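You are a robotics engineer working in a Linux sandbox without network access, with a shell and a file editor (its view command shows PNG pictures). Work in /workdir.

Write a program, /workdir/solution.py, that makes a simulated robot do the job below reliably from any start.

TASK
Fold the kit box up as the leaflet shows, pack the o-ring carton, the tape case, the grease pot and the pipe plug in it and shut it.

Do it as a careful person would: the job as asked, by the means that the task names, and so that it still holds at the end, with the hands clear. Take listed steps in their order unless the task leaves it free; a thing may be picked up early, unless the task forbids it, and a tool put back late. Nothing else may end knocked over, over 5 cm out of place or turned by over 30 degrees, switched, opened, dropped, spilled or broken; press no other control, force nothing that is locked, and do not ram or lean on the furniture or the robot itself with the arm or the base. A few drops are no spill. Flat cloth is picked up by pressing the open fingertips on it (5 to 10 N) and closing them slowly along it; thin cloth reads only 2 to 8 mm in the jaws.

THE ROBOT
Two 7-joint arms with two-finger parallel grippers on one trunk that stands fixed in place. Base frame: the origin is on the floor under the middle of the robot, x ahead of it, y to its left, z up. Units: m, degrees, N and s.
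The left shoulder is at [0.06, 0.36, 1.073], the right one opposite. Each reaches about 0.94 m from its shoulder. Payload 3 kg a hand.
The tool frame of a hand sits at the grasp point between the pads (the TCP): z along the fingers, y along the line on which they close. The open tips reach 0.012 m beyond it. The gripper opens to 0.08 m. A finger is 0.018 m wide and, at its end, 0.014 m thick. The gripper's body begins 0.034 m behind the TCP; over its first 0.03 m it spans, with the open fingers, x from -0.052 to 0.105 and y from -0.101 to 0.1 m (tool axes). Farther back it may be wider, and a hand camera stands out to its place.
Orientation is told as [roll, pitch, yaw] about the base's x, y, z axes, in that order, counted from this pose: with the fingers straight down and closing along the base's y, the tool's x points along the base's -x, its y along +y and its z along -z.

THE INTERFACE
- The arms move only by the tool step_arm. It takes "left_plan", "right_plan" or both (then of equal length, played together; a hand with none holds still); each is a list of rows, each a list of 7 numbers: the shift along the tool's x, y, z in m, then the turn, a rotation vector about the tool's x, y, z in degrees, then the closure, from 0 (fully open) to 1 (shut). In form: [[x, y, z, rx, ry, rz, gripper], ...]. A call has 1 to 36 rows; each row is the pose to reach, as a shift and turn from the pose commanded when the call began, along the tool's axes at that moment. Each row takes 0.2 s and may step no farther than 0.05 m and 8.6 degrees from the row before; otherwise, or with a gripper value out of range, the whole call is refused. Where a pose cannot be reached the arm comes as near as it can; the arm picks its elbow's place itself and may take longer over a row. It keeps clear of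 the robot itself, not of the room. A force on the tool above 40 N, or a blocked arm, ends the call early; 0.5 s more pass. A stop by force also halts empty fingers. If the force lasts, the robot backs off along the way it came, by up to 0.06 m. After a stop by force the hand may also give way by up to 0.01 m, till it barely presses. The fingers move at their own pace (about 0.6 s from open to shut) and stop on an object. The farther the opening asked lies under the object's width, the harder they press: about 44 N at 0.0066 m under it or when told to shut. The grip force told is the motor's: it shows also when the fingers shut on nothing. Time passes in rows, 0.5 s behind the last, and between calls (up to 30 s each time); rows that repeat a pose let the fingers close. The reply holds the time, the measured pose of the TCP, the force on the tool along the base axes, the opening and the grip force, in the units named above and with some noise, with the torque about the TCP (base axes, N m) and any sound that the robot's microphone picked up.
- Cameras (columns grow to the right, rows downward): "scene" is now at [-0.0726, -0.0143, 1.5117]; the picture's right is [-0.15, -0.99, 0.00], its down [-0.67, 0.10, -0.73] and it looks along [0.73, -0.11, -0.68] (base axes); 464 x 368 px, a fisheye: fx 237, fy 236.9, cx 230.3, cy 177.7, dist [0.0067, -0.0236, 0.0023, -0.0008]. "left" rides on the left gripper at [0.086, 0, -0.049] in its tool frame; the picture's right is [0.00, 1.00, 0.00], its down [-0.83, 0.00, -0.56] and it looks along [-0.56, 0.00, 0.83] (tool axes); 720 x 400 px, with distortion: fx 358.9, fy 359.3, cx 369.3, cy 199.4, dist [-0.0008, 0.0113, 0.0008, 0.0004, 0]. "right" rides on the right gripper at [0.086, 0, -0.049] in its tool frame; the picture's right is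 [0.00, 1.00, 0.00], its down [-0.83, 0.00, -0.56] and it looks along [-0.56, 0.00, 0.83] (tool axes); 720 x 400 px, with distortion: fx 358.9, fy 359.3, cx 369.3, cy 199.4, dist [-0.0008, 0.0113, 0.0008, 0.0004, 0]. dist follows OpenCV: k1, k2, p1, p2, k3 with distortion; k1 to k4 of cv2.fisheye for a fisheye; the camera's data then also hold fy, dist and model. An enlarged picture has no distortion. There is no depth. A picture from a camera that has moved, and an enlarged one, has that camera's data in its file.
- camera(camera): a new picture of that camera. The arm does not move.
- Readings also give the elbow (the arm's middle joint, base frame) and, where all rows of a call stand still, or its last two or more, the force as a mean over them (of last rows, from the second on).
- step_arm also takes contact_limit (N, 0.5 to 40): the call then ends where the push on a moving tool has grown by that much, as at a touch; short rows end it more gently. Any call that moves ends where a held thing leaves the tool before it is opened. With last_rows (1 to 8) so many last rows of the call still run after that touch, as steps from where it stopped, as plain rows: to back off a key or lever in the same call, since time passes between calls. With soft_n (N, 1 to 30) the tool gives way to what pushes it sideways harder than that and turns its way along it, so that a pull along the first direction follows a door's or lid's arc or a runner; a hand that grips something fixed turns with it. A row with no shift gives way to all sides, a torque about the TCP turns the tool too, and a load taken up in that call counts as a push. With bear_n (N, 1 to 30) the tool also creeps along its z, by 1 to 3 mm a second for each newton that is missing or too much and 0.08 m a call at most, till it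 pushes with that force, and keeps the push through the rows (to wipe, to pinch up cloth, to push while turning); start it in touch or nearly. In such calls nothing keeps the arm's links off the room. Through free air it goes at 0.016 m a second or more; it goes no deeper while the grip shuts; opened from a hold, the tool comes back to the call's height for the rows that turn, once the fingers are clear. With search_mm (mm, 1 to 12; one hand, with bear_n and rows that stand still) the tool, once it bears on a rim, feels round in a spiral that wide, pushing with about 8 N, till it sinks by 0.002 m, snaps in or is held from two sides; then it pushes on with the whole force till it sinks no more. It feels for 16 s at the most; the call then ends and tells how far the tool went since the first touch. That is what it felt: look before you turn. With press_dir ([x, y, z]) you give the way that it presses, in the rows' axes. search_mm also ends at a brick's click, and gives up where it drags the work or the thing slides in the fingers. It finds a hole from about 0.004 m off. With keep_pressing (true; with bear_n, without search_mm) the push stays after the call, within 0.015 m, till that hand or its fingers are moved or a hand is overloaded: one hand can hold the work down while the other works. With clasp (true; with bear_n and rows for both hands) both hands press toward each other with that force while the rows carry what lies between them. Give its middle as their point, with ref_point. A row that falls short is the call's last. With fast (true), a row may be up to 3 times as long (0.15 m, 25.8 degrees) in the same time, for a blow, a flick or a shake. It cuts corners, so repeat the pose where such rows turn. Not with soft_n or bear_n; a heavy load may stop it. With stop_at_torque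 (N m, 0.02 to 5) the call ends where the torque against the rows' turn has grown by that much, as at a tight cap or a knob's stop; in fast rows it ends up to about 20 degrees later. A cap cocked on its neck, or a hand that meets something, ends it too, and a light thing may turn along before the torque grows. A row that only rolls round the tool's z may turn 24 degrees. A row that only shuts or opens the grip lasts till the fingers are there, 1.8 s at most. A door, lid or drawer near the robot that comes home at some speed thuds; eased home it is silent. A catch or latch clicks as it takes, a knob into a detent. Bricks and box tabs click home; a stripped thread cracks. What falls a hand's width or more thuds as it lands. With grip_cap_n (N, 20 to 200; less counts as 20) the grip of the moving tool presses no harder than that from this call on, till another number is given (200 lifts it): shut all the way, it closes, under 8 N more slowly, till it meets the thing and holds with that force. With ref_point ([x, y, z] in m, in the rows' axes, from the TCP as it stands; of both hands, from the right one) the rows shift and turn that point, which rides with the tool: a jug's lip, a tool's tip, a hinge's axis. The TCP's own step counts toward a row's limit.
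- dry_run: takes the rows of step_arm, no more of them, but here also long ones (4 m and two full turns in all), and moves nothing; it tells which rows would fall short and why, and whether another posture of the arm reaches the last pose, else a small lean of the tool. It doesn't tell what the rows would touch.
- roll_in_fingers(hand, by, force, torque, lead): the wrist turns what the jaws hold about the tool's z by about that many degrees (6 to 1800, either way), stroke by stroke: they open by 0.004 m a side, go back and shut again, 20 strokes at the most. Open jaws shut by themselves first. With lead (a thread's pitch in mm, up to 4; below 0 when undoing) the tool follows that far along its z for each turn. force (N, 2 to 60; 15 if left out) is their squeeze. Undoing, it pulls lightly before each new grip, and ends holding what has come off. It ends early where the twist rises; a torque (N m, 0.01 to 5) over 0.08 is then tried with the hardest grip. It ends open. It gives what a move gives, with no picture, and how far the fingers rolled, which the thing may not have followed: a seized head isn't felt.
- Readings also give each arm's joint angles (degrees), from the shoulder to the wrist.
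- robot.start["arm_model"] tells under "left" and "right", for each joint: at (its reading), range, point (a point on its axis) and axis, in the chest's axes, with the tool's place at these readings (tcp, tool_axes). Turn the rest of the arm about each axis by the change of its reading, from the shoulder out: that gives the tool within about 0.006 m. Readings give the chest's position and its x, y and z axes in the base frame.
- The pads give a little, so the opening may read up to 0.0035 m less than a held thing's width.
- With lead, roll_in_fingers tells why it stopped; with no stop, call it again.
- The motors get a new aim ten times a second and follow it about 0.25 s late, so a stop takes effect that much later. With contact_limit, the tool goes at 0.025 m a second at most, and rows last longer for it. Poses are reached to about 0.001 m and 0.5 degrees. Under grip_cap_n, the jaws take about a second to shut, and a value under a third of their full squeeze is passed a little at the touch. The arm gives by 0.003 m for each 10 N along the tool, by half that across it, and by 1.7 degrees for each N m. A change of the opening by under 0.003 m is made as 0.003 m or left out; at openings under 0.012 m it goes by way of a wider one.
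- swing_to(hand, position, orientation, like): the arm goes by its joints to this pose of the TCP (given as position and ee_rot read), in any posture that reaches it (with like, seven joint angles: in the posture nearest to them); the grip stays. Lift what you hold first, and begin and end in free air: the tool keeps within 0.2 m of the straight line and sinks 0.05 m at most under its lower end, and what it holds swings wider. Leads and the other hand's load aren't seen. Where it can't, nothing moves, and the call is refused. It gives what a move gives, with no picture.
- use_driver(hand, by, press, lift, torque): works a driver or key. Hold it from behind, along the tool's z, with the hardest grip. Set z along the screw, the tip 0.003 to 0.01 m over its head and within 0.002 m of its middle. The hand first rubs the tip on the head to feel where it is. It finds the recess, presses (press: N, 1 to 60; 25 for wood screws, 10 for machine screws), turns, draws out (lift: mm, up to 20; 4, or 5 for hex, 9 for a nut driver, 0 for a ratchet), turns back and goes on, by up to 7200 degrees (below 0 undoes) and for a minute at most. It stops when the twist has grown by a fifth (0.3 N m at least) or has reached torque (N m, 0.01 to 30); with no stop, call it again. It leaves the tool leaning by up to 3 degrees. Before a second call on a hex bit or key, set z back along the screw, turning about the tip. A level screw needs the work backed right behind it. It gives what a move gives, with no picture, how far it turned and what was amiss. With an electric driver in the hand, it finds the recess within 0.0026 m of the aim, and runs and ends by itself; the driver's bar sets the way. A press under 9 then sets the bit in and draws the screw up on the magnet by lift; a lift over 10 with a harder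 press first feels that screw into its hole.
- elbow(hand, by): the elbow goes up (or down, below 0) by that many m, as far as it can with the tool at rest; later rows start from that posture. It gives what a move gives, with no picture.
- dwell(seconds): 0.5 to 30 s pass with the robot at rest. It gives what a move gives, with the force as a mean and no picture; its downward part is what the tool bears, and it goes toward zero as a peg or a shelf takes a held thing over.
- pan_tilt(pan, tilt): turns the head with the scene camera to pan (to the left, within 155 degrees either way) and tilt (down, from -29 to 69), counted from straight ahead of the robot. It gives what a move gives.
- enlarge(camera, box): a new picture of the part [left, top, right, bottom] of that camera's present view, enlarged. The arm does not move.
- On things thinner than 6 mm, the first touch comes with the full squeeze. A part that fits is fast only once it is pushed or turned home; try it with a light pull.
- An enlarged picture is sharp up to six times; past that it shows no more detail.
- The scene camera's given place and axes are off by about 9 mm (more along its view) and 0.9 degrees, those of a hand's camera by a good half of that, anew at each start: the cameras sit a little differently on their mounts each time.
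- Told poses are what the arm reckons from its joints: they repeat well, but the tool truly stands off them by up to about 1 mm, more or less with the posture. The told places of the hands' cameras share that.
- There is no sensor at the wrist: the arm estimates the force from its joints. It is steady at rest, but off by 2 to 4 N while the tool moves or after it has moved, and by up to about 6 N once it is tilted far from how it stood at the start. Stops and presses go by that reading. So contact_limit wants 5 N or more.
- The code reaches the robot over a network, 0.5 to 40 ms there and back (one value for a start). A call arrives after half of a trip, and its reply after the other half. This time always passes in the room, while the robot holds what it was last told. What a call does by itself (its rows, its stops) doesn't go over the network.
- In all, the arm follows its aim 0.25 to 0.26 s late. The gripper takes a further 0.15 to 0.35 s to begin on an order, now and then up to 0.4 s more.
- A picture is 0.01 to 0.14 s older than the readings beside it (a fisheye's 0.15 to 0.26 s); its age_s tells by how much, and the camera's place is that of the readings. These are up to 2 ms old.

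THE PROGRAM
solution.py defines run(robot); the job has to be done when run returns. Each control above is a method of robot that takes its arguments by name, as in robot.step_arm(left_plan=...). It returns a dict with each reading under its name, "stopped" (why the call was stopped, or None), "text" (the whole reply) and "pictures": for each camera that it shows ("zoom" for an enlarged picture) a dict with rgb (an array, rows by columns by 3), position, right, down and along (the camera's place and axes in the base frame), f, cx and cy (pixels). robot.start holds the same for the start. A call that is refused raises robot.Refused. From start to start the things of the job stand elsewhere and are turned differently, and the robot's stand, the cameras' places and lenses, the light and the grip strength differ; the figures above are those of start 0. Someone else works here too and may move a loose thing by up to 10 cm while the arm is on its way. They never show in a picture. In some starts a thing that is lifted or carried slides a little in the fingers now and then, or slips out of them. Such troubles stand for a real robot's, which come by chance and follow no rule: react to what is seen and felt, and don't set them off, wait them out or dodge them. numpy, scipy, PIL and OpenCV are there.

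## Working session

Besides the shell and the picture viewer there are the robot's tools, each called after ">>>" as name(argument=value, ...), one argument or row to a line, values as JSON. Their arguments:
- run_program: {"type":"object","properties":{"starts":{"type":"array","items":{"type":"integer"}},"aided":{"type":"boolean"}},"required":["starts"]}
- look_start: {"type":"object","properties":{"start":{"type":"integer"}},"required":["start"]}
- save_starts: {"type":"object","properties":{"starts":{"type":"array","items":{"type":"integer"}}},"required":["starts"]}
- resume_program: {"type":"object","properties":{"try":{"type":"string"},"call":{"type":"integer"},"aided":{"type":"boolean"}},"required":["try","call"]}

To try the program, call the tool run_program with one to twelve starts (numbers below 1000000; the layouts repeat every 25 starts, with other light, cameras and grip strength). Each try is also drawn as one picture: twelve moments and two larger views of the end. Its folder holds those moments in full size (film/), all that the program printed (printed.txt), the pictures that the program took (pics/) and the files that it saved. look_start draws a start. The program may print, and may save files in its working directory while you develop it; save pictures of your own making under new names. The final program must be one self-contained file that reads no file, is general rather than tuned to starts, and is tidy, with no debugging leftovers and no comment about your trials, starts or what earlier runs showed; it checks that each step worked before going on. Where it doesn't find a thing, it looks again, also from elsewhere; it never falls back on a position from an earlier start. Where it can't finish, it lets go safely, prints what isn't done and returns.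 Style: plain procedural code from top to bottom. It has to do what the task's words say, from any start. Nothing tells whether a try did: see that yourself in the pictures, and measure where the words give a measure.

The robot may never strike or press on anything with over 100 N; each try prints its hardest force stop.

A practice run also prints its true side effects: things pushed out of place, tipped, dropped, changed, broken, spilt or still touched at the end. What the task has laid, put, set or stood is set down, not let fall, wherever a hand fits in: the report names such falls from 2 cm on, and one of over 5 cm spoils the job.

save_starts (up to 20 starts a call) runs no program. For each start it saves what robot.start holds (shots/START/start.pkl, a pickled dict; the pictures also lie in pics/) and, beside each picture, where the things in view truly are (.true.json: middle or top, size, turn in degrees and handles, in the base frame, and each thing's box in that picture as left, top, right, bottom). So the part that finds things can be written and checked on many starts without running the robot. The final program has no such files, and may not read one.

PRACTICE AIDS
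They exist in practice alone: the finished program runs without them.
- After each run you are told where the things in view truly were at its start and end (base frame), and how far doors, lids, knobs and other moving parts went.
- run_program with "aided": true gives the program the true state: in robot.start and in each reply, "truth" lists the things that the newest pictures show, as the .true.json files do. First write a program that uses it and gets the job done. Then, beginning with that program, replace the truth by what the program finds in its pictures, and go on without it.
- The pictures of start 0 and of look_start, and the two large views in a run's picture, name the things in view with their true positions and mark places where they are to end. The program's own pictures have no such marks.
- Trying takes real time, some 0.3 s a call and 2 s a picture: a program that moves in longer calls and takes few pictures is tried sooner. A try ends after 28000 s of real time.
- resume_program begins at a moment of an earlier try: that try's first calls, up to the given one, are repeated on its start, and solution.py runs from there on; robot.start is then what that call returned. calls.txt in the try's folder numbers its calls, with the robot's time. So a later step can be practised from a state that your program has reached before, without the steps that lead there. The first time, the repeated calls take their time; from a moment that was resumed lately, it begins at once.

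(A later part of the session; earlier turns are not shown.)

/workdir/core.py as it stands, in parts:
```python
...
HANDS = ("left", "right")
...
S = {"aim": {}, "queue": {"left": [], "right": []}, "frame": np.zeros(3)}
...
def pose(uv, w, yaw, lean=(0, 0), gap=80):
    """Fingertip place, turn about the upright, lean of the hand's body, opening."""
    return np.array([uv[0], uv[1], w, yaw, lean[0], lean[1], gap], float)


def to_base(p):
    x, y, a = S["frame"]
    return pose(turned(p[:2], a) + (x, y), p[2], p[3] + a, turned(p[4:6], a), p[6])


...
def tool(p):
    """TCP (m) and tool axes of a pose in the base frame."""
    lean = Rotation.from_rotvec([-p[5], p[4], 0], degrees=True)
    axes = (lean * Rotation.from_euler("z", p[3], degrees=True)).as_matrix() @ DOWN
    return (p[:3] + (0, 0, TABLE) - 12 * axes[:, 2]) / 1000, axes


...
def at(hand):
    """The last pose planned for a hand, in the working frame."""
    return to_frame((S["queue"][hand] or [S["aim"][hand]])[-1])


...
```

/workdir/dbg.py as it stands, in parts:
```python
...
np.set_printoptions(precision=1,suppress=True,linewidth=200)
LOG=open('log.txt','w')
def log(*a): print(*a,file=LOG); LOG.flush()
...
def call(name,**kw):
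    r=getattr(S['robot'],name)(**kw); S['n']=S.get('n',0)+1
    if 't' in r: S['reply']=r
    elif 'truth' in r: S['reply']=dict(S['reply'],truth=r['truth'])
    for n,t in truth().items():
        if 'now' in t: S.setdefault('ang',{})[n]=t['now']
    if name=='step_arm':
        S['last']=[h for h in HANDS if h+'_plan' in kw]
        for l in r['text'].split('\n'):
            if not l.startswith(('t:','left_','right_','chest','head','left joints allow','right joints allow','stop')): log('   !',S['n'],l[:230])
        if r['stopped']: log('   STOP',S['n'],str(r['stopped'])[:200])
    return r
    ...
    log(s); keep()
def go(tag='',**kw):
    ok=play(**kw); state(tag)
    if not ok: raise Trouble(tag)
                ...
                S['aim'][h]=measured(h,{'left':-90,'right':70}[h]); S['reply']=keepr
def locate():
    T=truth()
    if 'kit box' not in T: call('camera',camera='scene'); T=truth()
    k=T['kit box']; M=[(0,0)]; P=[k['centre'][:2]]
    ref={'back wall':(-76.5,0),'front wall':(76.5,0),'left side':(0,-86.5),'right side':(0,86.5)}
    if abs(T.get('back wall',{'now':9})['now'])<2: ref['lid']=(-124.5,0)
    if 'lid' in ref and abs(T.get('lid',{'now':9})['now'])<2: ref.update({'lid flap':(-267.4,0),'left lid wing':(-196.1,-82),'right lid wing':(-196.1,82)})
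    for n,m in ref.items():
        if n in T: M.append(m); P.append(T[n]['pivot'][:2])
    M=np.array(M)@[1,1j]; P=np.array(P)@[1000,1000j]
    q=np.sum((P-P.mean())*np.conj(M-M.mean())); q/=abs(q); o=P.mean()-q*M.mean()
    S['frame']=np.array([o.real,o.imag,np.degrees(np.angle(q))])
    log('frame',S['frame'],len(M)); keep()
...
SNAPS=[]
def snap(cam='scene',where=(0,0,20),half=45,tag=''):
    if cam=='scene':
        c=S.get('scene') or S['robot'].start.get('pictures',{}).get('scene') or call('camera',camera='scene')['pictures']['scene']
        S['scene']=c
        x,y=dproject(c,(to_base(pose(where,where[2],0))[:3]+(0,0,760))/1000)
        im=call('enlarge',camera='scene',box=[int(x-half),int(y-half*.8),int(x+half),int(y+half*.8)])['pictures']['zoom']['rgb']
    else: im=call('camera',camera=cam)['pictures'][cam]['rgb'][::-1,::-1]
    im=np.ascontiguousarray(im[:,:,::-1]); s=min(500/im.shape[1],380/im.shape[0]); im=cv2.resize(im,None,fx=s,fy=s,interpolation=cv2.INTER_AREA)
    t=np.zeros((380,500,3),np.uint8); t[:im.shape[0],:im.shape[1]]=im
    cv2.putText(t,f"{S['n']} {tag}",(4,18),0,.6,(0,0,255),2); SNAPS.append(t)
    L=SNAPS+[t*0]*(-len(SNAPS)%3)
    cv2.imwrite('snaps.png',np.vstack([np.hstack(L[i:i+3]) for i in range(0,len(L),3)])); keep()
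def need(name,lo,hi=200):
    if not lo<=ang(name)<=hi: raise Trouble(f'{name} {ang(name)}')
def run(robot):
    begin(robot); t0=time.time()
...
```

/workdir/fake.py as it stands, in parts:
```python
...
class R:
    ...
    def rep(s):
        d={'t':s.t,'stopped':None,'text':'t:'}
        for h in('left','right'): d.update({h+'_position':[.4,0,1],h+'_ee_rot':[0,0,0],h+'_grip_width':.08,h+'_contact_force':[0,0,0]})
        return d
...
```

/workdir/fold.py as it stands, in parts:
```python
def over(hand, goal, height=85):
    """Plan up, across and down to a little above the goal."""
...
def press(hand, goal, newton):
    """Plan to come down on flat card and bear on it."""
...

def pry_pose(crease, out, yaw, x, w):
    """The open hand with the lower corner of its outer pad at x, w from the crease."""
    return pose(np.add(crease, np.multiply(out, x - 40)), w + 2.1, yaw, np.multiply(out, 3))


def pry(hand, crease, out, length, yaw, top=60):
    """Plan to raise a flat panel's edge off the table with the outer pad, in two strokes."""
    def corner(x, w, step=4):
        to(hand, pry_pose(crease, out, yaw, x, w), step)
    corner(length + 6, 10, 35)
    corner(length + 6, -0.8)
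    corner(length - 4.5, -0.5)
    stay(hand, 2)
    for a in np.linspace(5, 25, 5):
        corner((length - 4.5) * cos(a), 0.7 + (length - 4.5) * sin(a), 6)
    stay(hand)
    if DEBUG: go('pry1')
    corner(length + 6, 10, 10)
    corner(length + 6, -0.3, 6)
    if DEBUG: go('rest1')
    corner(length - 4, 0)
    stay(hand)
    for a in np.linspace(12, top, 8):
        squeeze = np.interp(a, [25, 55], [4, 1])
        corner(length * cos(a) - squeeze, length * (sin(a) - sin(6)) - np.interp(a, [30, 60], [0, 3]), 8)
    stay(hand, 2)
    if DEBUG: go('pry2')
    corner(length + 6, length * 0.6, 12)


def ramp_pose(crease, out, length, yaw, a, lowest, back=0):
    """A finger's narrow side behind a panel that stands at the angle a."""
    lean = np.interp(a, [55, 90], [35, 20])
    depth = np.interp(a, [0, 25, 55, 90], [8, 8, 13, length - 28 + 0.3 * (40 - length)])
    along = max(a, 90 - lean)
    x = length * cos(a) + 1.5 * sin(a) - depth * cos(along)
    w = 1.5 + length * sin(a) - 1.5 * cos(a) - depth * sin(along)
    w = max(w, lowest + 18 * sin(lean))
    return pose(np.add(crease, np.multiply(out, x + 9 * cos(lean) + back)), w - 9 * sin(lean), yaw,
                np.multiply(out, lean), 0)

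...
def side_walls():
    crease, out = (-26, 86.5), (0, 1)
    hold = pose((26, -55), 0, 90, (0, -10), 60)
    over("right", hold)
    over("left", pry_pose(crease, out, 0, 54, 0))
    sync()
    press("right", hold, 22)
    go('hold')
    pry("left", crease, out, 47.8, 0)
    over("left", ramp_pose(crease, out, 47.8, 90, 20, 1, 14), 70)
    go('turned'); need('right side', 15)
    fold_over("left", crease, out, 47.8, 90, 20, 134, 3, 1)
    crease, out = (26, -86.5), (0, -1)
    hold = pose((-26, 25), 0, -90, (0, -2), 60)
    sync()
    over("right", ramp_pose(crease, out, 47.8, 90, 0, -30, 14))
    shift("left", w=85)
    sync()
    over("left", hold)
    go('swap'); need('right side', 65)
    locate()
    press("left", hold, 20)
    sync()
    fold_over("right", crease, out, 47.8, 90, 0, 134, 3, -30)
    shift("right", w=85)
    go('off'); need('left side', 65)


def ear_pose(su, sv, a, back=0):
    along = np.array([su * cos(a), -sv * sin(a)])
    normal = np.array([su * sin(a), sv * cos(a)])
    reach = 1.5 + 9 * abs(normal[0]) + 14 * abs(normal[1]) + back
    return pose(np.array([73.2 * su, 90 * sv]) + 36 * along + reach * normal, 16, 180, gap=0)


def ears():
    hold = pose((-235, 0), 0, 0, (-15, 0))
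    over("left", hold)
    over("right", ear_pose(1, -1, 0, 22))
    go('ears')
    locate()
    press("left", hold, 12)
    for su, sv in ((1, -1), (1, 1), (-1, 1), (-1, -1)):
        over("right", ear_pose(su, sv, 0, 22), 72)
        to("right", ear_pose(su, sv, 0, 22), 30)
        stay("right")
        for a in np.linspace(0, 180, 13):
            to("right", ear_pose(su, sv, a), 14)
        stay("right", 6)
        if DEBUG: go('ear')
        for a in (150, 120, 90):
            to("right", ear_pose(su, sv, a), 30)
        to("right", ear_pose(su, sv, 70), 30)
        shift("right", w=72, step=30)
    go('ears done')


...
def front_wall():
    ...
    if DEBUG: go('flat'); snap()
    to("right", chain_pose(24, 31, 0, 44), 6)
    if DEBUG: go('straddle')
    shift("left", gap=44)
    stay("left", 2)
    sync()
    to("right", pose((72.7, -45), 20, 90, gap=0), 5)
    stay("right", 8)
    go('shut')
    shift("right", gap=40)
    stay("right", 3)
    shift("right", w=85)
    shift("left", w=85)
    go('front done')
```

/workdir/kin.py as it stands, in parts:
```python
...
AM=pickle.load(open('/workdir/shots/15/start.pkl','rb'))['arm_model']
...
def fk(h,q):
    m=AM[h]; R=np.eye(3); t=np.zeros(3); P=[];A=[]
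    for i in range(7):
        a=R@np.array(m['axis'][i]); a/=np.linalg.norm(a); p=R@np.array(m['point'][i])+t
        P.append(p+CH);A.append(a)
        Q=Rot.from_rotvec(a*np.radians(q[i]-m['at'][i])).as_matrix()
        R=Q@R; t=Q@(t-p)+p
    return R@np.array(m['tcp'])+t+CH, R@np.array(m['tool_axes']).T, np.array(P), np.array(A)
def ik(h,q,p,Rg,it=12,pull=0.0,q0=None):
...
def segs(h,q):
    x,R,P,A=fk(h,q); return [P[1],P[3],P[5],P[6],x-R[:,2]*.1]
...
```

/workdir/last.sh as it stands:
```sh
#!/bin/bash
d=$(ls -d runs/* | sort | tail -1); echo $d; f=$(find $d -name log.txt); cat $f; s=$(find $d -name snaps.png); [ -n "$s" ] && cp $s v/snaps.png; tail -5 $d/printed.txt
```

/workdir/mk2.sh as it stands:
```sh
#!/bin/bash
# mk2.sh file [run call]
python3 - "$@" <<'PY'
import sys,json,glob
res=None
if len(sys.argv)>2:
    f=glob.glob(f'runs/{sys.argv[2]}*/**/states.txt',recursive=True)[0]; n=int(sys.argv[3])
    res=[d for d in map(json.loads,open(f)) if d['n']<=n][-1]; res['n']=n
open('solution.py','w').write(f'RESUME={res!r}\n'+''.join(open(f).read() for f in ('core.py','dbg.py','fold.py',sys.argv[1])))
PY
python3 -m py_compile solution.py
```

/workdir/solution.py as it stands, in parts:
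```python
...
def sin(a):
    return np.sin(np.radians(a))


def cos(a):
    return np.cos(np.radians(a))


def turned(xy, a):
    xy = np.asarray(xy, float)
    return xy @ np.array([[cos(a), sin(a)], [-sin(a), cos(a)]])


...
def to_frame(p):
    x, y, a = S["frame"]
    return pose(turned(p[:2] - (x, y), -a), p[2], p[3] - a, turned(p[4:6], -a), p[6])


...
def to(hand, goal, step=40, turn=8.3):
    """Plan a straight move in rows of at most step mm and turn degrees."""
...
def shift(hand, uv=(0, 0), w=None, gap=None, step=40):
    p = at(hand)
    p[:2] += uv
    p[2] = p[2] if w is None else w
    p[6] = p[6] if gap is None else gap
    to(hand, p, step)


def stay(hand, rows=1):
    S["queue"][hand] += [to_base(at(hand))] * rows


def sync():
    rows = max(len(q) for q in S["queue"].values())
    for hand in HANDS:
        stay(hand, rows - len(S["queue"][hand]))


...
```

```bash
cd /workdir && python3 - <<'EOF'
s=open('dbg.py').read()
s=s.replace("""        if r['stopped']: log""","""        with open('joints.txt','a') as f: f.write(json.dumps([S['n']]+[r[h+'_joint angles'] for h in HANDS])+'\\n')
        if r['stopped']: log""")
s=s.replace("""g{m[6]:.1f}\"""","""g{m[6]:.1f}\"+(f" q{np.round(r[h+'_joint angles']).astype(int)[[2,4,5,6]]}" if JOINTS else '')""")
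s=s.replace("LOG=open","JOINTS=True\nLOG=open")
s+='''
def dry(tag,**goal):
    args={}
    for h,g in goal.items():
        a=at(h); up=a.copy(); up[2]=90; ab=g.copy(); ab[2]=90
        o,ax=tool(S['aim'][h]); args[h+'_plan']=[]
        for p in [up]+[up+(ab-up)*k for k in (.25,.5,.75,1)]+[g]:
            t,R=tool(to_base(p)); args[h+'_plan'].append([float(x) for x in [*(ax.T@(t-o)),*Rotation.from_matrix(ax.T@R).as_rotvec(degrees=True),0]])
    try: r=call('dry_run',**args); log(tag,r['text'][:260].replace('\\n',' '))
    except Exception as e: log(tag,'ERR',str(e)[:200])
'''
open('dbg.py','w').write(s)
EOF
cat > e1.py <<'EOF'
DEBUG=True
def job():
    locate()
    for l in (3,-5): dry(f'A{l}',left=pose((-26,60),45,0,(0,3)),right=pose((26,-55),3,90,(0,l)))
    for v,l in ((20,0),(50,0),(80,0),(20,10),(20,20)): dry(f'B{v},{l}',right=pose((-233,-62),5,90),left=pose((-185,v),3,-90,(0,l)))
    for v,l in ((20,0),(50,0)): dry(f'B2 {v},{l}',right=pose((-185,-62),5,90),left=pose((-220,v),3,-90,(0,l)))
    dry('C',right=pose((26,-60),45,180,(0,-3)),left=pose((-26,55),3,-90))
    dry('D',right=pose((60,-45),30,90),left=pose((-35,86.5),24,0,(-10,0)))
    for u,v in ((-113,110),(-113,-110),(-73,46),(-73,-46)): dry(f'E{u},{v}',right=pose((u,v),16,180),left=pose((-235,0),3,0))
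    dry('F',right=pose((112,0),3,180),left=pose((-75,-47),22,0))
    for l in (10,20,35): dry(f'G{l}',right=pose((26,-140),0,90,(0,-l)))
EOF
./mk2.sh e1.py 012 10
```

```text
(no output)
```

>>> resume_program(
  try="012_start15",
  call=10,
  aided=true,
)

```text
start 15: the program ran to its end; ended at 17 s after 19 calls; force stops 0; side effects: none; picture: runs/016_start15/film.png
truly, at the start (base frame, m): kit box middle [0.621, -0.054, 0.761], turned 53.0 degrees; o-ring carton middle [0.851, -0.284, 0.775], turned -46.0 degrees; kit box inside top [0.62, -0.053, 0.763], turned 53.0 degrees; tape case middle [0.915, -0.352, 0.774], turned -46.0 degrees; grease pot middle [0.791, -0.343, 0.775], turned -46.0 degrees; pipe plug middle [0.856, -0.41, 0.775], turned -31.0 degrees; kit box back wall middle [0.54, 0.006, 0.761], turned to 0.0 degrees (shut 90.0, open 0.0); kit box right side middle [0.687, 0.035, 0.761], turned to -0.0 degrees (shut 90.0, open 0.0); kit box right back ear middle [0.606, 0.095, 0.761], turned to -0.0 degrees (shut 90.0, open 0.0); outlet tailpiece middle [0.753, 0.084, 0.791], turned -159.0 degrees; outlet union nut middle [0.746, 0.101, 0.791], turned 21.0 degrees; clear check valve middle [0.724, 0.158, 0.791], turned 21.0 degrees; kit box front wall middle [0.702, -0.114, 0.761], turned to 0.0 degrees (shut 90.0, open 0.0); kit box lid middle [0.463, 0.063, 0.761], turned to -0.0 degrees (shut 90.0, open 0.0); kit box right lid wing middle [0.521, 0.145, 0.761], turned to 0.0 degrees (shut 90.0, open 0.0); kit box right front ear middle [0.769, -0.026, 0.761], turned to 0.0 degrees (shut 90.0, open 0.0)
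truly, at the end (base frame, m): kit box middle [0.573, -0.091, 0.762], turned 46.0 degrees; kit box inside top [0.572, -0.089, 0.763], turned 46.0 degrees; kit box lid middle [0.432, 0.046, 0.761], turned to 0.0 degrees (shut 90.0, open 0.0); kit box front wall middle [0.645, -0.161, 0.762], turned to 0.0 degrees (shut 90.0, open 0.0); kit box lid flap middle [0.366, 0.109, 0.762], turned to 0.0 degrees (shut 90.0, open 0.0); kit box left lid wing middle [0.36, -0.024, 0.762], turned to 0.0 degrees (shut 90.0, open 0.0); kit box back wall middle [0.5, -0.021, 0.762], turned to -0.0 degrees (shut 90.0, open 0.0); kit box right lid wing middle [0.499, 0.12, 0.762], turned to 0.0 degrees (shut 90.0, open 0.0); kit box left side middle [0.496, -0.17, 0.762], turned to 0.0 degrees (shut 90.0, open 0.0); kit box wall top middle [0.665, -0.18, 0.762], turned to -0.0 degrees (shut 90.0, open 0.0); kit box right side middle [0.65, -0.011, 0.762], turned to 0.0 degrees (shut 90.0, open 0.0); kit box left front ear middle [0.57, -0.241, 0.762], turned to 0.0 degrees (shut 90.0, open 0.0); kit box inner wall middle [0.684, -0.198, 0.762], turned to -0.0 degrees (shut 90.0, open 0.0); kit box left back ear middle [0.424, -0.101, 0.762], turned to 0.0 degrees (shut 90.0, open 0.0); outlet tailpiece middle [0.753, 0.084, 0.791], turned -159.0 degrees; outlet union nut middle [0.746, 0.101, 0.791], turned 21.0 degrees
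truly, parts that move: kit box back wall turns from 90 (shut) to 0 (open) degrees: 0 at the start, 0 to 0 on the way, -0 at the end; kit box right side turns from 90 (shut) to 0 (open) degrees: -0 at the start, -0 to -0 on the way, 0 at the end; kit box right back ear turns from 90 (shut) to 0 (open) degrees: -0 at the start, -0 to -0 on the way, -0 at the end; kit box front wall turns from 90 (shut) to 0 (open) degrees: 0 at the start, 0 to 0 on the way, 0 at the end; kit box lid turns from 90 (shut) to 0 (open) degrees: -0 at the start, -0 to -0 on the way, 0 at the end; kit box right lid wing turns from 90 (shut) to 0 (open) degrees: 0 at the start, 0 to 0 on the way, 0 at the end; kit box right front ear turns from 90 (shut) to 0 (open) degrees: 0 at the start, 0 to 0 on the way, 0 at the end; kit box lid flap turns from 90 (shut) to 0 (open) degrees: 0 at the start, 0 to 0 on the way, 0 at the end
```

```bash
cd /workdir; ./last.sh
```

```text
runs/016_start15
frame [572.9 -90.4 -43.9] 9
A3 right hand would fall short: row 6 (row 6: the arm would meet the other arm; short by 0.005 m and 0.0 degrees; another posture of the arm reaches the last pose)
A-5 every row is in reach
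B20,0 left hand would fall short: row 6 (row 6: the arm would meet the other arm; short by 0.016 m and 0.0 degrees; another posture of the arm reaches the last pose) right hand would fall short: row 4, 5, 6 (row 4: the arm would meet the other arm; short by 0.065 m 
B50,0 right hand would fall short: row 4, 5, 6 (row 4: the arm would meet the other arm; short by 0.04 m and 13.0 degrees; no clear posture reaches the last pose from here; it does with the tool turned by [30.0, 1.0, 0.0] degrees about the base axes)
B80,0 every row is in reach
B20,10 right hand would fall short: row 4, 5 (row 4: the arm would meet the other arm; short by 0.042 m and 14.0 degrees; no clear posture reaches the last pose from here; it does with the tool turned by [30.0, 1.0, 0.0] degrees about the base axes)
B20,20 every row is in reach
B2 20,0 right hand would fall short: row 5, 6 (row 5: the arm would meet the other arm; short by 0.015 m and 6.0 degrees; no clear posture reaches the last pose from here; it does with the tool turned by [15.0, 0.0, 0.0] degrees about the base axes)
B2 50,0 every row is in reach
C left hand would fall short: row 6 (row 6: the arm would meet the other arm; short by 0.045 m and 0.0 degrees; no clear posture reaches the last pose from here; it does with the tool turned by [-10.0, -11.0, 0.0] degrees about the base axes)
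D every row is in reach
E-113,110 every row is in reach
E-113,-110 every row is in reach
E-73,46 every row is in reach
E-73,-46 every row is in reach
F left hand would fall short: row 4, 5, 6 (row 4: the arm would meet the other arm; short by 0.017 m and 0.0 degrees; no clear posture reaches the last pose from here; it does with the tool turned by [-21.0, -22.0, 0.0] degrees about the base axes)
G10 every row is in reach
G20 every row is in reach
G35 every row is in reach
real 7
```

```bash
cd /workdir && cat > t.py <<'EOF'
from kin import *
G={'RESUME':None}; exec(open('core.py').read()+open('fold.py').read(),G)
G['S']['frame']=np.array([573,-90,-44.])
np.set_printoptions(precision=0,suppress=True,linewidth=200)
def sol(h,p):
    q=np.array(AM[h]['at'],float); x,R,_,_=fk(h,q); b=G['to_base'](p); a=G['pose'](x*1000,x[2]*1000-772,0)
    for k in np.linspace(0,1,10)[1:]:
        c=a+(b-a)*k; c[4:6]=0
        q,e1,e2=ik(h,q,*G['tool'](c),pull=.1,q0=np.r_[q[:2],0,q[3:]],it=5)
    for k in np.linspace(0,1,4)[1:]:
        c=b.copy(); c[4:6]*=k; q,e1,e2=ik(h,q,*G['tool'](c))
    return q
pose=G['pose']
def dry(tag,left,right):
    A,B=segs('left',sol('left',left)),segs('right',sol('right',right))
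    D=np.array([[np.linalg.norm(np.linspace(A[i],A[i+1],15)[:,None]-np.linspace(B[j],B[j+1],15)[None],axis=2).min()*1000 for j in range(1,4)] for i in range(1,4)])
    print(tag,*D)
if __name__=='__main__':
    for l in (3,-5): dry(f'A{l}',left=pose((-26,60),45,0,(0,3)),right=pose((26,-55),3,90,(0,l)))
    for v,l in ((20,0),(50,0),(80,0),(20,10),(20,20)): dry(f'B{v},{l}',right=pose((-233,-62),5,90),left=pose((-185,v),3,-90,(0,l)))
    for v,l in ((20,0),(50,0)): dry(f'B2 {v},{l}',right=pose((-185,-62),5,90),left=pose((-220,v),3,-90,(0,l)))
    dry('C',right=pose((26,-60),45,180,(0,-3)),left=pose((-26,55),3,-90))
    dry('D',right=pose((60,-45),30,90),left=pose((-35,86.5),24,0,(-10,0)))
    for u,v in ((-113,110),(-113,-110),(-73,46),(-73,-46)): dry(f'E{u},{v}',right=pose((u,v),16,180),left=pose((-235,0),3,0))
    dry('F',right=pose((112,0),3,180),left=pose((-75,-47),22,0))
EOF
python3 t.py
```

```text
A3 [222. 215. 231.] [202. 133. 133.] [207. 133. 133.]
A-5 [246. 232. 239.] [227. 147. 147.] [230. 147. 147.]
B20,0 [183. 141. 142.] [178.  91.  91.] [201.  95.  95.]
B50,0 [207. 158. 158.] [203. 118. 118.] [227. 122. 122.]
B80,0 [230. 176. 176.] [228. 145. 145.] [253. 150. 150.]
B20,10 [199. 152. 152.] [195. 108. 108.] [218. 112. 112.]
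B20,20 [218. 166. 166.] [215. 126. 126.] [237. 130. 130.]
B2 20,0 [220. 183. 183.] [201.  89.  89.] [207.  89.  89.]
B2 50,0 [240. 196. 196.] [225. 117. 117.] [232. 117. 117.]
C [240. 197. 197.] [236. 138. 138.] [255. 138. 138.]
D [274. 258. 262.] [253. 174. 174.] [255. 174. 174.]
E-113,110 [214. 214. 255.] [174. 154. 165.] [174. 154. 165.]
E-113,-110 [285. 255. 255.] [259. 165. 165.] [259. 165. 165.]
E-73,46 [249. 248. 271.] [202. 167. 169.] [202. 167. 169.]
E-73,-46 [276. 265. 271.] [236. 169. 169.] [236. 169. 169.]
F [240. 247. 305.] [181. 174. 194.] [181. 174. 194.]
```

```bash
cd /workdir
python3 - <<'EOF'
s=open('fold.py').read()
a=s.index('def pry_pose'); b=s.index('def ear_pose')
s=s[:a]+'''def pry_pose(crease, out, yaw, x, w):
    """The open hand with the lower corner of its outer pad at x, w from the crease."""
    return pose(np.add(crease, np.multiply(out, x - 25)), w + 1.6, yaw, np.multiply(out, 3.7), 50)


def pry(hand, crease, out, length, yaw, top=62):
    """Plan to raise a flat panel's edge off the table with the outer pad, in two strokes."""
    def corner(x, w, step=4):
        to(hand, pry_pose(crease, out, yaw, x, w), step)
    corner(length + 6, 10, 35)
    corner(length + 6, -0.7)
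    corner(length - 4.5, -0.4)
    stay(hand, 2)
    for a in np.linspace(5, 26, 5):
        corner((length - 4.5) * cos(a), 0.8 + (length - 4.5) * sin(a), 6)
    stay(hand)
    if DEBUG: go('pry1')
    corner(length + 6, 10, 10)
    corner(length + 6, -0.2, 6)
    corner(length - 4, 0.1)
    stay(hand)
    for a in np.linspace(12, top, 8):
        squeeze = np.interp(a, [25, 55], [4, 1])
        corner(length * cos(a) - squeeze, length * (sin(a) - sin(6)) - np.interp(a, [30, 60], [0, 3]), 8)
    stay(hand, 2)
    if DEBUG: go('pry2')
    corner(length + 6, length * 0.6, 12)


def ramp_pose(crease, out, length, yaw, lean, a, back=0):
    """A finger's narrow side behind a panel that stands at the angle a."""
    depth = np.interp(a, [40, 90], [9, 0.7 * length - 16])
    along = max(a, 90 - lean)
    x = length * cos(a) + 1.5 * sin(a) - depth * cos(along)
    w = 1.5 + length * sin(a) - 1.5 * cos(a) - depth * sin(along)
    if a < 90:
        w = max(w, 1 + 18 * sin(lean))
    return pose(np.add(crease, np.multiply(out, x + 9 * cos(lean) + back)), w - 9 * sin(lean), yaw,
                np.multiply(out, lean), 0)


def fold_over(hand, crease, out, length, yaw, lean, last, seconds):
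    def behind(a, back=0):
        return ramp_pose(crease, out, length, yaw, lean, a, back)
    over(hand, behind(22, 10), 60)
    to(hand, behind(22, 10), 30)
    to(hand, behind(22), 7)
    for a in np.linspace(22, last, int((last - 22) / 9) + 1)[1:]:
        to(hand, behind(a))
        if DEBUG and 50 < a < 59: go('mid')
    stay(hand, int(seconds * 5))
    if DEBUG: go('folded')
    for a in np.linspace(last, 95, 4)[1:]:
        to(hand, behind(a))
    shift(hand, np.multiply(out, 22), w=45, step=15)
    shift(hand, w=85)


def fold_panel(holder, hold, hand, crease, out, length, pry_yaw, yaw, lean, last):
    over(holder, hold)
    over(hand, pry_pose(crease, out, pry_yaw, length + 6, 0))
    go('above')
    locate()
    press(holder, hold, 22)
    stay(holder)
    sync()
    pry(hand, crease, out, length, pry_yaw)
    fold_over(hand, crease, out, length, yaw, lean, last, 3)
    sync()
    shift(holder, w=85)
    go('done')


def side_walls():
    fold_panel("right", pose((26, -55), 0, 90, (0, -10), 60), "left", (-26, 86.5), (0, 1), 47.8, 0, 90, 22, 141)
    need('right side', 65)
    fold_panel("left", pose((-26, 58), 0, -90, (0, 0), 60), "right", (32, -86.5), (0, -1), 47.8, 180, 90, 8, 141)
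    need('left side', 65)


'''+s[b:]
s=s.replace("pose((-235, 0), 0, 0, (-15, 0))","pose((-235, 0), 0, 0)")
s=s.replace('''    go('shut')
''','''    go('shut')
    shift("left", w=85)
    sync()
    shift("right", (90, 0), step=15)
    stay("right")
''').replace('''    shift("right", w=85)
    shift("left", w=85)
    go('front done')''','''    shift("right", w=85)
    go('front done')
    S["frame"][:2] += turned((90, 0), S["frame"][2])
    need('inner wall', 80)''')
s+='''
def wings():
    fold_panel("right", pose((-175, -50), 0, 90, (0, -10), 50), "left", (-230, 82), (0, 1), 40, 0, -90, 15, 172)
    need('right lid wing', 75)
    fold_panel("left", pose((-228, 52), 0, -90, (0, 2), 40), "right", (-183, -82), (0, -1), 40, 180, 90, 8, 172)
    need('left lid wing', 75)
    fold_panel("right", pose((-136, -10), 0, 180, (5, 0), 80), "left", (-267.5, 45), (-1, 0), 40, -90, 0, 3, 175)
    need('lid flap', 75)


def lid_corner(back, lid, radius=143):
    """Where a point of the lid's middle plane is for these two crease angles."""
    return np.array([-76.5 - 48 * cos(back) - radius * cos(back + lid), 1.5 + 48 * sin(back) + radius * sin(back + lid)])


def wall_grip(gap):
    return pose((45, -86.5), 26, 180, (18, 0), gap)


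def hold_wall():
    over("right", wall_grip(36))
    to("right", wall_grip(36), 25)
    stay("right")
    to("right", wall_grip(0))
    stay("right", 4)


def back_wall():
    def grip(a, gap=0):
        lean = a * 0.75
        x, w = lid_corner(a - min(a / 5, 6), min(a / 5, 6) * 1.33) + 20 * np.array([sin(lean), cos(lean)])
        return pose((x, 40), w, -90, (lean, 0), gap)
    hold_wall()
    start = grip(0, 44)
    start[0] += 4
    over("left", start)
    to("left", start, 25)
    sync()
    to("left", grip(0))
    stay("left", 4)
    if DEBUG: go('flap held')
    for a in np.linspace(0, 97, 15)[1:]:
        to("left", grip(a))
        if DEBUG and 45 < a < 52: go('mid')
    stay("left", 12)
    go('upright'); snap(where=(0, 0, 80), half=60)
    for a in np.linspace(97, 52, 6)[1:]:
        to("left", grip(a))
    to("left", grip(52, 44))
    stay("left", 3)
    p = at("left")
    shift("left", (45 * sin(p[4]), 0), p[2] + 45 * cos(p[4]), step=25)
    to("left", pose((-200, 40), 230, 0, gap=0))
    go('back wall done')


def shut():
    def push(total, back=0):
        a = min(total, 90)
        radius = np.interp(total, [50, 90, 120], [131, 125, 120])
        x, w = lid_corner(a, total - a, radius)
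        if total < 90:
            x = lid_corner(a, 0)[0]
        return pose((x - 1.5 * abs(sin(total)) - 9 - back, 25), w + 1.5 * max(0, -cos(total)), 0, gap=0)
    over("left", push(40, 10), 220)
    to("left", push(40, 10), 30)
    for total in np.linspace(40, 130, 14):
        to("left", push(total))
        if DEBUG and 90 < total < 97: go('mid')
    go('lid 130'); snap(where=(0, 0, 80), half=60)
    shift("right", gap=36)
    stay("right", 3)
    shift("right", (20, 0), 85, step=25)
    to("right", pose((110, -30), 85, 180, (18, 0), 0))
    to("right", pose((95, -30), 25, 180, (18, 0), 0), 25)
    to("right", pose((80, -30), 25, 180, (18, 0), 0), 5)
    go('backstop')
    for total in (140, 150, 160, 165, 170, 175, 180, 182):
        to("left", push(total), 6)
        stay("left")
        go(f'lid {total}')
        if total in (160, 180): snap(where=(0, 0, 50), half=50)
    stay("left", 20)
    go('held')
    shift("left", w=62, step=2)
    go('eased')
    shift("left", w=200, step=15)
    shift("right", (20, 0), 120)
    go('free'); snap(where=(0, 0, 50), half=50)

'''
open('fold.py','w').write(s)
s=open('dbg.py').read()
s=s.replace('''def go(tag='',**kw):
''','''DRY=False
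def dry_play(tag):
    sync(); Q=S['queue']; S['queue']={h:[] for h in HANDS}
    S.setdefault('real',dict(S['aim'])); n=len(Q['left'])
    idx=list(range(n-1,-1,-3))[::-1]
    for i in range(0,len(idx),24):
        args={}; part=idx[i:i+24]
        for h in HANDS:
            a=S['real'][h]; g=Q[h][part[0]]; up=a.copy(); up[2]=100; ab=g.copy(); ab[2]=max(100,g[2])
            o,ax=tool(a); args[h+'_plan']=[]
            for p in [up]+[up+(ab-up)*k for k in (.25,.5,.75,1)]+[Q[h][j] for j in part]:
                t,R=tool(p); args[h+'_plan'].append([float(x) for x in [*(ax.T@(t-o)),*Rotation.from_matrix(ax.T@R).as_rotvec(degrees=True),0]])
        try: txt=S['robot'].dry_run(**args)['text']
        except Exception as e: txt='ERR '+str(e)
        if 'every row is in reach' not in txt or 'short' in txt:
            import re
            rows=sorted({int(x) for m in re.findall(r'fall short: row ([0-9, ]+)',txt) for x in m.replace(',',' ').split()})
            bad=[k for k in rows if k>5]
            if bad or 'ERR' in txt:
                log(tag,re.sub(r'; (no clear|another)[^)]*','',txt.replace('\\n',' '))[:260])
                if bad: j=part[bad[0]-6]; log('    L',to_frame(Q['left'][j]).round(),'R',to_frame(Q['right'][j]).round())
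    for h in HANDS:
        if Q[h]: S['aim'][h]=Q[h][-1]
def go(tag='',**kw):
    if DRY: return dry_play(tag)
''')
s=s.replace("def locate():\n","def locate():\n    if DRY: return\n").replace("def need(name,lo,hi=200):\n","def need(name,lo,hi=200):\n    if DRY: return\n").replace("half=45,tag=''):\n","half=45,tag=''):\n    if DRY: return\n")
open('dbg.py','w').write(s)
EOF
cat > e1.py <<'EOF'
DEBUG=True
def job():
    global DRY
    locate(); DRY=True
    side_walls()
    ears(); snap()
    front_wall(); snap()
    wings(); snap()
    back_wall(); shut()
EOF
./mk2.sh e1.py 012 10 && sed 's/DRY=True/DRY=False/' -i solution.py && python3 fake.py; ./mk2.sh e1.py 012 10
```

```text
Traceback (most recent call last):
  File "/workdir/fake.py", line 25, in <module>
    r=R(); G['run'](r); print('sim time',r.t); print([l for l in open('log.txt') if 'TROUBLE' in l])
           ~~~~~~~~^^^
  File "<string>", line 239, in run
  File "<string>", line 541, in job
  File "<string>", line 347, in side_walls
  File "<string>", line 334, in fold_panel
  File "<string>", line 186, in go
  File "<string>", line 116, in play
  File "<string>", line 146, in call
KeyError: 'left_joint angles'
```

>>> resume_program(
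  try="012_start15",
  call=10,
  aided=true,
)

```text
start 15: the program ran to its end; ended at 17 s after 63 calls; force stops 0; side effects: none; picture: runs/017_start15/film.png
truly, at the start (base frame, m): kit box middle [0.621, -0.054, 0.761], turned 53.0 degrees; o-ring carton middle [0.851, -0.284, 0.775], turned -46.0 degrees; kit box inside top [0.62, -0.053, 0.763], turned 53.0 degrees; tape case middle [0.915, -0.352, 0.774], turned -46.0 degrees; grease pot middle [0.791, -0.343, 0.775], turned -46.0 degrees; pipe plug middle [0.856, -0.41, 0.775], turned -31.0 degrees; kit box back wall middle [0.54, 0.006, 0.761], turned to 0.0 degrees (shut 90.0, open 0.0); kit box right side middle [0.687, 0.035, 0.761], turned to -0.0 degrees (shut 90.0, open 0.0); kit box right back ear middle [0.606, 0.095, 0.761], turned to -0.0 degrees (shut 90.0, open 0.0); outlet tailpiece middle [0.753, 0.084, 0.791], turned -159.0 degrees; outlet union nut middle [0.746, 0.101, 0.791], turned 21.0 degrees; clear check valve middle [0.724, 0.158, 0.791], turned 21.0 degrees; kit box front wall middle [0.702, -0.114, 0.761], turned to 0.0 degrees (shut 90.0, open 0.0); kit box lid middle [0.463, 0.063, 0.761], turned to -0.0 degrees (shut 90.0, open 0.0); kit box right lid wing middle [0.521, 0.145, 0.761], turned to 0.0 degrees (shut 90.0, open 0.0); kit box right front ear middle [0.769, -0.026, 0.761], turned to 0.0 degrees (shut 90.0, open 0.0)
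truly, at the end (base frame, m): kit box middle [0.573, -0.091, 0.762], turned 46.0 degrees; kit box inside top [0.572, -0.089, 0.763], turned 46.0 degrees; kit box lid middle [0.432, 0.046, 0.761], turned to 0.0 degrees (shut 90.0, open 0.0); kit box front wall middle [0.645, -0.161, 0.762], turned to 0.0 degrees (shut 90.0, open 0.0); kit box lid flap middle [0.366, 0.109, 0.762], turned to 0.0 degrees (shut 90.0, open 0.0); kit box left lid wing middle [0.36, -0.024, 0.762], turned to 0.0 degrees (shut 90.0, open 0.0); kit box back wall middle [0.5, -0.021, 0.762], turned to -0.0 degrees (shut 90.0, open 0.0); kit box right lid wing middle [0.499, 0.12, 0.762], turned to 0.0 degrees (shut 90.0, open 0.0); kit box left side middle [0.496, -0.17, 0.762], turned to 0.0 degrees (shut 90.0, open 0.0); kit box wall top middle [0.665, -0.18, 0.762], turned to -0.0 degrees (shut 90.0, open 0.0); kit box right side middle [0.65, -0.011, 0.762], turned to 0.0 degrees (shut 90.0, open 0.0); kit box left front ear middle [0.57, -0.241, 0.762], turned to 0.0 degrees (shut 90.0, open 0.0); kit box inner wall middle [0.684, -0.198, 0.762], turned to -0.0 degrees (shut 90.0, open 0.0); kit box left back ear middle [0.424, -0.101, 0.762], turned to 0.0 degrees (shut 90.0, open 0.0); outlet tailpiece middle [0.753, 0.084, 0.791], turned -159.0 degrees; outlet union nut middle [0.746, 0.101, 0.791], turned 21.0 degrees
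truly, parts that move: kit box back wall turns from 90 (shut) to 0 (open) degrees: 0 at the start, 0 to 0 on the way, -0 at the end; kit box right side turns from 90 (shut) to 0 (open) degrees: -0 at the start, -0 to -0 on the way, 0 at the end; kit box right back ear turns from 90 (shut) to 0 (open) degrees: -0 at the start, -0 to -0 on the way, -0 at the end; kit box front wall turns from 90 (shut) to 0 (open) degrees: 0 at the start, 0 to 0 on the way, 0 at the end; kit box lid turns from 90 (shut) to 0 (open) degrees: -0 at the start, -0 to -0 on the way, 0 at the end; kit box right lid wing turns from 90 (shut) to 0 (open) degrees: 0 at the start, 0 to 0 on the way, 0 at the end; kit box right front ear turns from 90 (shut) to 0 (open) degrees: 0 at the start, 0 to 0 on the way, 0 at the end; kit box lid flap turns from 90 (shut) to 0 (open) degrees: 0 at the start, 0 to 0 on the way, 0 at the end
```

```bash
cd /workdir; ./last.sh
```

```text
runs/017_start15
frame [572.9 -90.4 -43.9] 9
upright left hand would fall short: row 7, 8, 9, 10, 11, 12 (row 7: the arm is stretched; short by 0.055 m and 14.0 degrees)
    L [-105.   40.  197.  -90.   57.   -0.    0.] R [ 45. -87.  26. 180.  18.   0.   0.]
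back wall done left hand would fall short: row 2, 3, 4, 5, 6, 7 (row 2: the arm would meet the other arm; short by 0.009 m and 4.0 degrees)
    L [-96.  40. 199. -90.  59.   0.   0.] R [ 45. -87.  26. 180.  18.   0.   0.]
lid 130 left hand would fall short: row 7 (row 7: the arm would meet the other arm; short by 0.034 m and 0.0 degrees)
    L [-10.  25. 142.   0.   0.   0.   0.] R [ 45. -87.  26. 180.  18.   0.   0.]
lid 140 left hand would fall short: row 3, 4, 5, 6 (row 3: the arm would meet the other arm; short by 0.014 m and 0.0 degrees)
    L [ -2.  25. 135.   0.   0.   0.   0.] R [ 80. -30.  25. 180.  18.   0.   0.]
lid 150 left hand would fall short: row 3, 4, 5, 6 (row 3: the arm would meet the other arm; short by 0.033 m and 0.0 degrees)
    L [ 12.  25. 119.   0.   0.   0.   0.] R [ 80. -30.  25. 180.  18.   0.   0.]
lid 160 left hand would fall short: row 3, 4, 5, 6 (row 3: the arm would meet the other arm; short by 0.038 m and 0.0 degrees)
    L [ 22.  25. 101.   0.   0.   0.   0.] R [ 80. -30.  25. 180.  18.   0.   0.]
lid 165 left hand would fall short: row 3, 4, 5, 6 (row 3: the arm would meet the other arm; short by 0.043 m and 0.0 degrees)
    L [30. 25. 82.  0.  0.  0.  0.] R [ 80. -30.  25. 180.  18.   0.   0.]
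lid 170 left hand would fall short: row 3, 4, 5, 6 (row 3: the arm would meet the other arm; short by 0.043 m and 0.0 degrees)
    L [32. 25. 72.  0.  0.  0.  0.] R [ 80. -30.  25. 180.  18.   0.   0.]
lid 175 left hand would fall short: row 3, 4, 5, 6 (row 3: the arm would meet the other arm; short by 0.045 m and 0.0 degrees)
    L [34. 25. 61.  0.  0.  0.  0.] R [ 80. -30.  25. 180.  18.   0.   0.]
lid 180 left hand would fall short: row 3, 4, 5, 6 (row 3: the arm would meet the other arm; short by 0.045 m and 0.0 degrees)
    L [35. 25. 51.  0.  0.  0.  0.] R [ 80. -30.  25. 180.  18.   0.   0.]
lid 182 left hand would fall short: row 3, 4, 5, 6 (row 3: the arm would meet the other arm; short by 0.045 m and 0.0 degrees)
    L [34. 25. 47.  0.  0.  0.  0.] R [ 80. -30.  25. 180.  18.   0.   0.]
held left hand would fall short: row 3, 4, 5, 6 (row 3: the arm would meet the other arm; short by 0.045 m and 0.0 degrees)
    L [34. 25. 47.  0.  0.  0.  0.] R [ 80. -30.  25. 180.  18.   0.   0.]
eased left hand would fall short: row 3, 4, 5, 6 (row 3: the arm would meet the other arm; short by 0.045 m and 0.0 degrees)
    L [34. 25. 51.  0.  0.  0.  0.] R [ 80. -30.  25. 180.  18.   0.   0.]
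free left hand would fall short: row 3, 4, 5, 6, 8, 9 (row 3: the arm would meet the other arm; short by 0.042 m and 0.0 degrees)
    L [34. 25. 76.  0.  0.  0.  0.] R [ 87. -30.  57. 180.  18.   0.   0.]
real 20
```

```bash
cd /workdir && python3 - <<'EOF'
s=open('fold.py').read()
s=s.replace("(90, 0)","(60, 0)")
a=s.index('def back_wall')
s=s[:a]+'''def back_wall():
    def grip(a, gap=0):
        lean = min(a * 0.6, 36)
        x, w = lid_corner(a - min(a / 5, 6), min(a / 5, 6) * 1.33) + 20 * np.array([sin(lean), cos(lean)])
        return pose((x, 40), w, -90, (lean, 0), gap)
    hold_wall()
    start = grip(0, 44)
    start[0] += 4
    over("left", start)
    to("left", start, 25)
    sync()
    to("left", grip(0))
    stay("left", 4)
    if DEBUG: go('flap held')
    for a in np.linspace(0, 75, 12)[1:]:
        to("left", grip(a))
        if DEBUG and 30 < a < 37: go('mid')
    stay("left", 8)
    go('upright'); snap(where=(0, 0, 80), half=60)
    for a in np.linspace(75, 40, 6)[1:]:
        to("left", grip(a))
    to("left", grip(40, 44))
    stay("left", 3)
    p = at("left")
    shift("left", (45 * sin(p[4]), 0), p[2] + 45 * cos(p[4]), step=25)
    to("left", pose((-220, 45), 210, -90, gap=0))
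    go('back wall done')


def shut():
    def push(total, back=0):
        a = min(total, 90)
        radius = np.interp(total, [50, 90, 120], [126, 122, 112])
        x, w = lid_corner(a, total - a, radius)
        if total < 90:
            x = lid_corner(a, 0)[0]
        return pose((x - 1.5 * abs(sin(total)) - 14 - back, 45), w + 1.5 * max(0, -cos(total)), -90, gap=0)
    over("left", push(30, 10), 210)
    to("left", push(30, 10), 30)
    for total in np.linspace(30, 130, 16):
        to("left", push(total))
        if DEBUG and (50 < total < 57 or 90 < total < 97): go('mid')
    go('lid 130'); snap(where=(0, 0, 80), half=60)
    shift("right", gap=36)
    stay("right", 3)
    shift("right", (20, 0), 85, step=25)
    to("right", pose((125, -70), 85, 90, (0, -10), 0))
    to("right", pose((110, -60), 25, 90, (0, -10), 0), 25)
    to("right", pose((92, -60), 25, 90, (0, -10), 0), 5)
    go('backstop')
    for total in (140, 150, 160, 165, 170, 175, 180, 182):
        to("left", push(total), 6)
        stay("left")
        go(f'lid {total}')
        if total in (160, 180): snap(where=(0, 0, 50), half=50)
    stay("left", 20)
    go('held')
    shift("left", w=62, step=2)
    go('eased')
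    shift("left", w=200, step=15)
    shift("right", (20, 0), 120)
    go('free'); snap(where=(0, 0, 50), half=50)

'''
open('fold.py','w').write(s)
s=open('fake.py').read()
s=s.replace("h+'_contact_force':[0,0,0]","h+'_contact_force':[0,0,0],h+'_joint angles':[0]*7")
open('fake.py','w').write(s)
EOF
cat > e1.py <<'EOF'
DEBUG=True
def job():
    global DRY
    locate()
    if 1:
        DRY=True; keepS=dict(S['aim']),S['frame'].copy()
        S['frame'][:2]+=turned((60,0),S['frame'][2]); wings(); back_wall(); shut()
        S['aim'],S['frame']=keepS; DRY=False
    side_walls()
    ears(); snap()
    front_wall(); snap()
    wings(); snap()
    back_wall(); shut()
EOF
./mk2.sh e1.py 012 10 && sed 's/DRY=True/DRY=False/' -i solution.py && python3 fake.py; ./mk2.sh e1.py 012 10
```

```text
sim time 343.8000000000003
[]
```

>>> resume_program(
  try="012_start15",
  call=10,
  aided=true,
)

```text
start 15: the program ran to its end; ended at 54 s after 49 calls; force stops 1, the hardest at 40 N; side effects: kit box is still touched; picture: runs/018_start15/film.png
truly, at the start (base frame, m): kit box middle [0.621, -0.054, 0.761], turned 53.0 degrees; o-ring carton middle [0.851, -0.284, 0.775], turned -46.0 degrees; kit box inside top [0.62, -0.053, 0.763], turned 53.0 degrees; tape case middle [0.915, -0.352, 0.774], turned -46.0 degrees; grease pot middle [0.791, -0.343, 0.775], turned -46.0 degrees; pipe plug middle [0.856, -0.41, 0.775], turned -31.0 degrees; kit box back wall middle [0.54, 0.006, 0.761], turned to 0.0 degrees (shut 90.0, open 0.0); kit box right side middle [0.687, 0.035, 0.761], turned to -0.0 degrees (shut 90.0, open 0.0); kit box right back ear middle [0.606, 0.095, 0.761], turned to -0.0 degrees (shut 90.0, open 0.0); outlet tailpiece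 middle [0.753, 0.084, 0.791], turned -159.0 degrees; outlet union nut middle [0.746, 0.101, 0.791], turned 21.0 degrees; clear check valve middle [0.724, 0.158, 0.791], turned 21.0 degrees; kit box front wall middle [0.702, -0.114, 0.761], turned to 0.0 degrees (shut 90.0, open 0.0); kit box lid middle [0.463, 0.063, 0.761], turned to -0.0 degrees (shut 90.0, open 0.0); kit box right lid wing middle [0.521, 0.145, 0.761], turned to 0.0 degrees (shut 90.0, open 0.0); kit box right front ear middle [0.769, -0.026, 0.761], turned to 0.0 degrees (shut 90.0, open 0.0)
truly, at the end (base frame, m): kit box middle [0.575, -0.091, 0.762], turned 46.0 degrees; o-ring carton middle [0.851, -0.284, 0.775], turned -46.0 degrees; kit box inside top [0.574, -0.09, 0.763], turned 46.0 degrees; tape case middle [0.915, -0.352, 0.774], turned -46.0 degrees; kit box left side middle [0.499, -0.171, 0.763], turned to 2.8 degrees (shut 90.0, open 0.0); kit box left front ear middle [0.573, -0.241, 0.763], turned to -0.0 degrees (shut 90.0, open 0.0); kit box right back ear middle [0.567, 0.046, 0.785], turned to -1.4 degrees (shut 90.0, open 0.0); kit box back wall middle [0.502, -0.021, 0.762], turned to 0.1 degrees (shut 90.0, open 0.0); kit box front wall middle [0.648, -0.16, 0.762], turned to 0.0 degrees (shut 90.0, open 0.0); kit box left back ear middle [0.426, -0.102, 0.763], turned to -0.0 degrees (shut 90.0, open 0.0); kit box wall top middle [0.668, -0.179, 0.762], turned to -0.0 degrees (shut 90.0, open 0.0); kit box inner wall middle [0.687, -0.198, 0.762], turned to -0.0 degrees (shut 90.0, open 0.0); kit box right lid wing middle [0.5, 0.119, 0.762], turned to 0.0 degrees (shut 90.0, open 0.0); kit box lid middle [0.433, 0.045, 0.762], turned to -0.1 degrees (shut 90.0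, open 0.0); clear check valve middle [0.724, 0.158, 0.791], turned 21.0 degrees; kit box left lid wing middle [0.361, -0.026, 0.762], turned to 0.0 degrees (shut 90.0, open 0.0)
truly, parts that move: kit box back wall turns from 90 (shut) to 0 (open) degrees: 0 at the start, 0 to 0.2 on the way, 0.1 at the end; kit box right side turns from 90 (shut) to 0 (open) degrees: -0 at the start, -0 to 135.1 on the way, 75.5 at the end; kit box right back ear turns from 90 (shut) to 0 (open) degrees: -0 at the start, -1.4 to -0 on the way, -1.4 at the end; kit box front wall turns from 90 (shut) to 0 (open) degrees: 0 at the start, 0 to 0 on the way, 0 at the end; kit box lid turns from 90 (shut) to 0 (open) degrees: -0 at the start, -0.1 to -0 on the way, -0.1 at the end; kit box right lid wing turns from 90 (shut) to 0 (open) degrees: 0 at the start, 0 to 0 on the way, 0 at the end; kit box right front ear turns from 90 (shut) to 0 (open) degrees: 0 at the start, 0 to 0 on the way, 0 at the end; kit box lid flap turns from 90 (shut) to 0 (open) degrees: 0 at the start, 0 to 0 on the way, 0 at the end
```

```bash
cd /workdir; ./last.sh
```

```text
runs/018_start15
frame [572.9 -90.4 -43.9] 9
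#11 above t=20 L[-25.6 115.1  85.1] F[-0.  2.  1.] g50.1 q[ 11  -5  46 -11] R[ 26.  -55.   85.4] F[-1. -0.  0.] g59.9 q[  2  11  18 -33] |  box[ 0. -0.  2.] y-0 t0
frame [572.9 -90.5 -44. ] 8
#12 pry1 t=25 L[-26.6 100.1  21.4] F[-0.  2.  1.] g50.1 q[ 10  -6  40 -10] R[ 26.2 -54.8   4.7] F[-3. -6. 21.] g59.9 q[  4  15   8 -38] | RS=3 box[-0. -1.  1.] y-0 t0
#13 pry2 t=29 L[-26.1  85.2  38.3] F[-0.  8.  4.] g51.0 q[11 -6 41 -8] | RS=59 box[-0. -1.  1.] y1 t0
#14 mid t=35 L[-26.4 118.2  28. ] F[-1.  7.  1.] g0.0 q[ 4 23 53 57] | RS=56 box[ 0. -0.  1.] y-0 t0
#15 folded t=40 L[-25.8  73.7  21.2] F[-1.  6.  5.] g0.0 q[ 5 24 49 59] | RS=135 box[ 0. -0.  1.] y-0 t0
#16 done t=42 L[-25.7 115.4  84.9] F[-1.  2.  0.] g0.0 q[ 4 22 57 59] R[ 26.2 -55.8  84.6] F[-1.  0. -2.] g59.9 q[  1  12  18 -34] | RS=76 box[-0. -1.  2.] y-0 t0
#18 above t=48 L[-26.1  57.7  85.2] F[-0.  1.  0.] g60.2 q[ 25 -22  46 -85] R[  31.7 -115.3   85.3] F[-2. -1. -1.] g50.1 q[  14   -2   22 -116] | RS=76 box[-0. -1.  2.] y-0 t0
frame [572.3 -90.7 -43.7] 8
#19 pry1 t=53 L[-23.7  59.4   2.9] F[-4.  4. 17.] g60.5 q[ 22 -25  40 -82] R[  33.  -104.2   18.7] F[-0. -7. -5.] g51.0 q[   8   -5   15 -113] | LS=18 RS=76 box[2. 2. 2.] y-0 t1
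   STOP 20 stopped in row 2 (left hand): the force on the tool passed its limit at 40 N (the readings are from after the stop); the commanded pose is now the measured one
#20 pry2 t=54 R[  32.5 -105.5   17.7] F[-1.  1. -0.] g50.1 q[   8   -5   14 -113] | LS=3 RS=76 box[2. 2. 1.] y-0 t0
TROUBLE pry2
real 75
```

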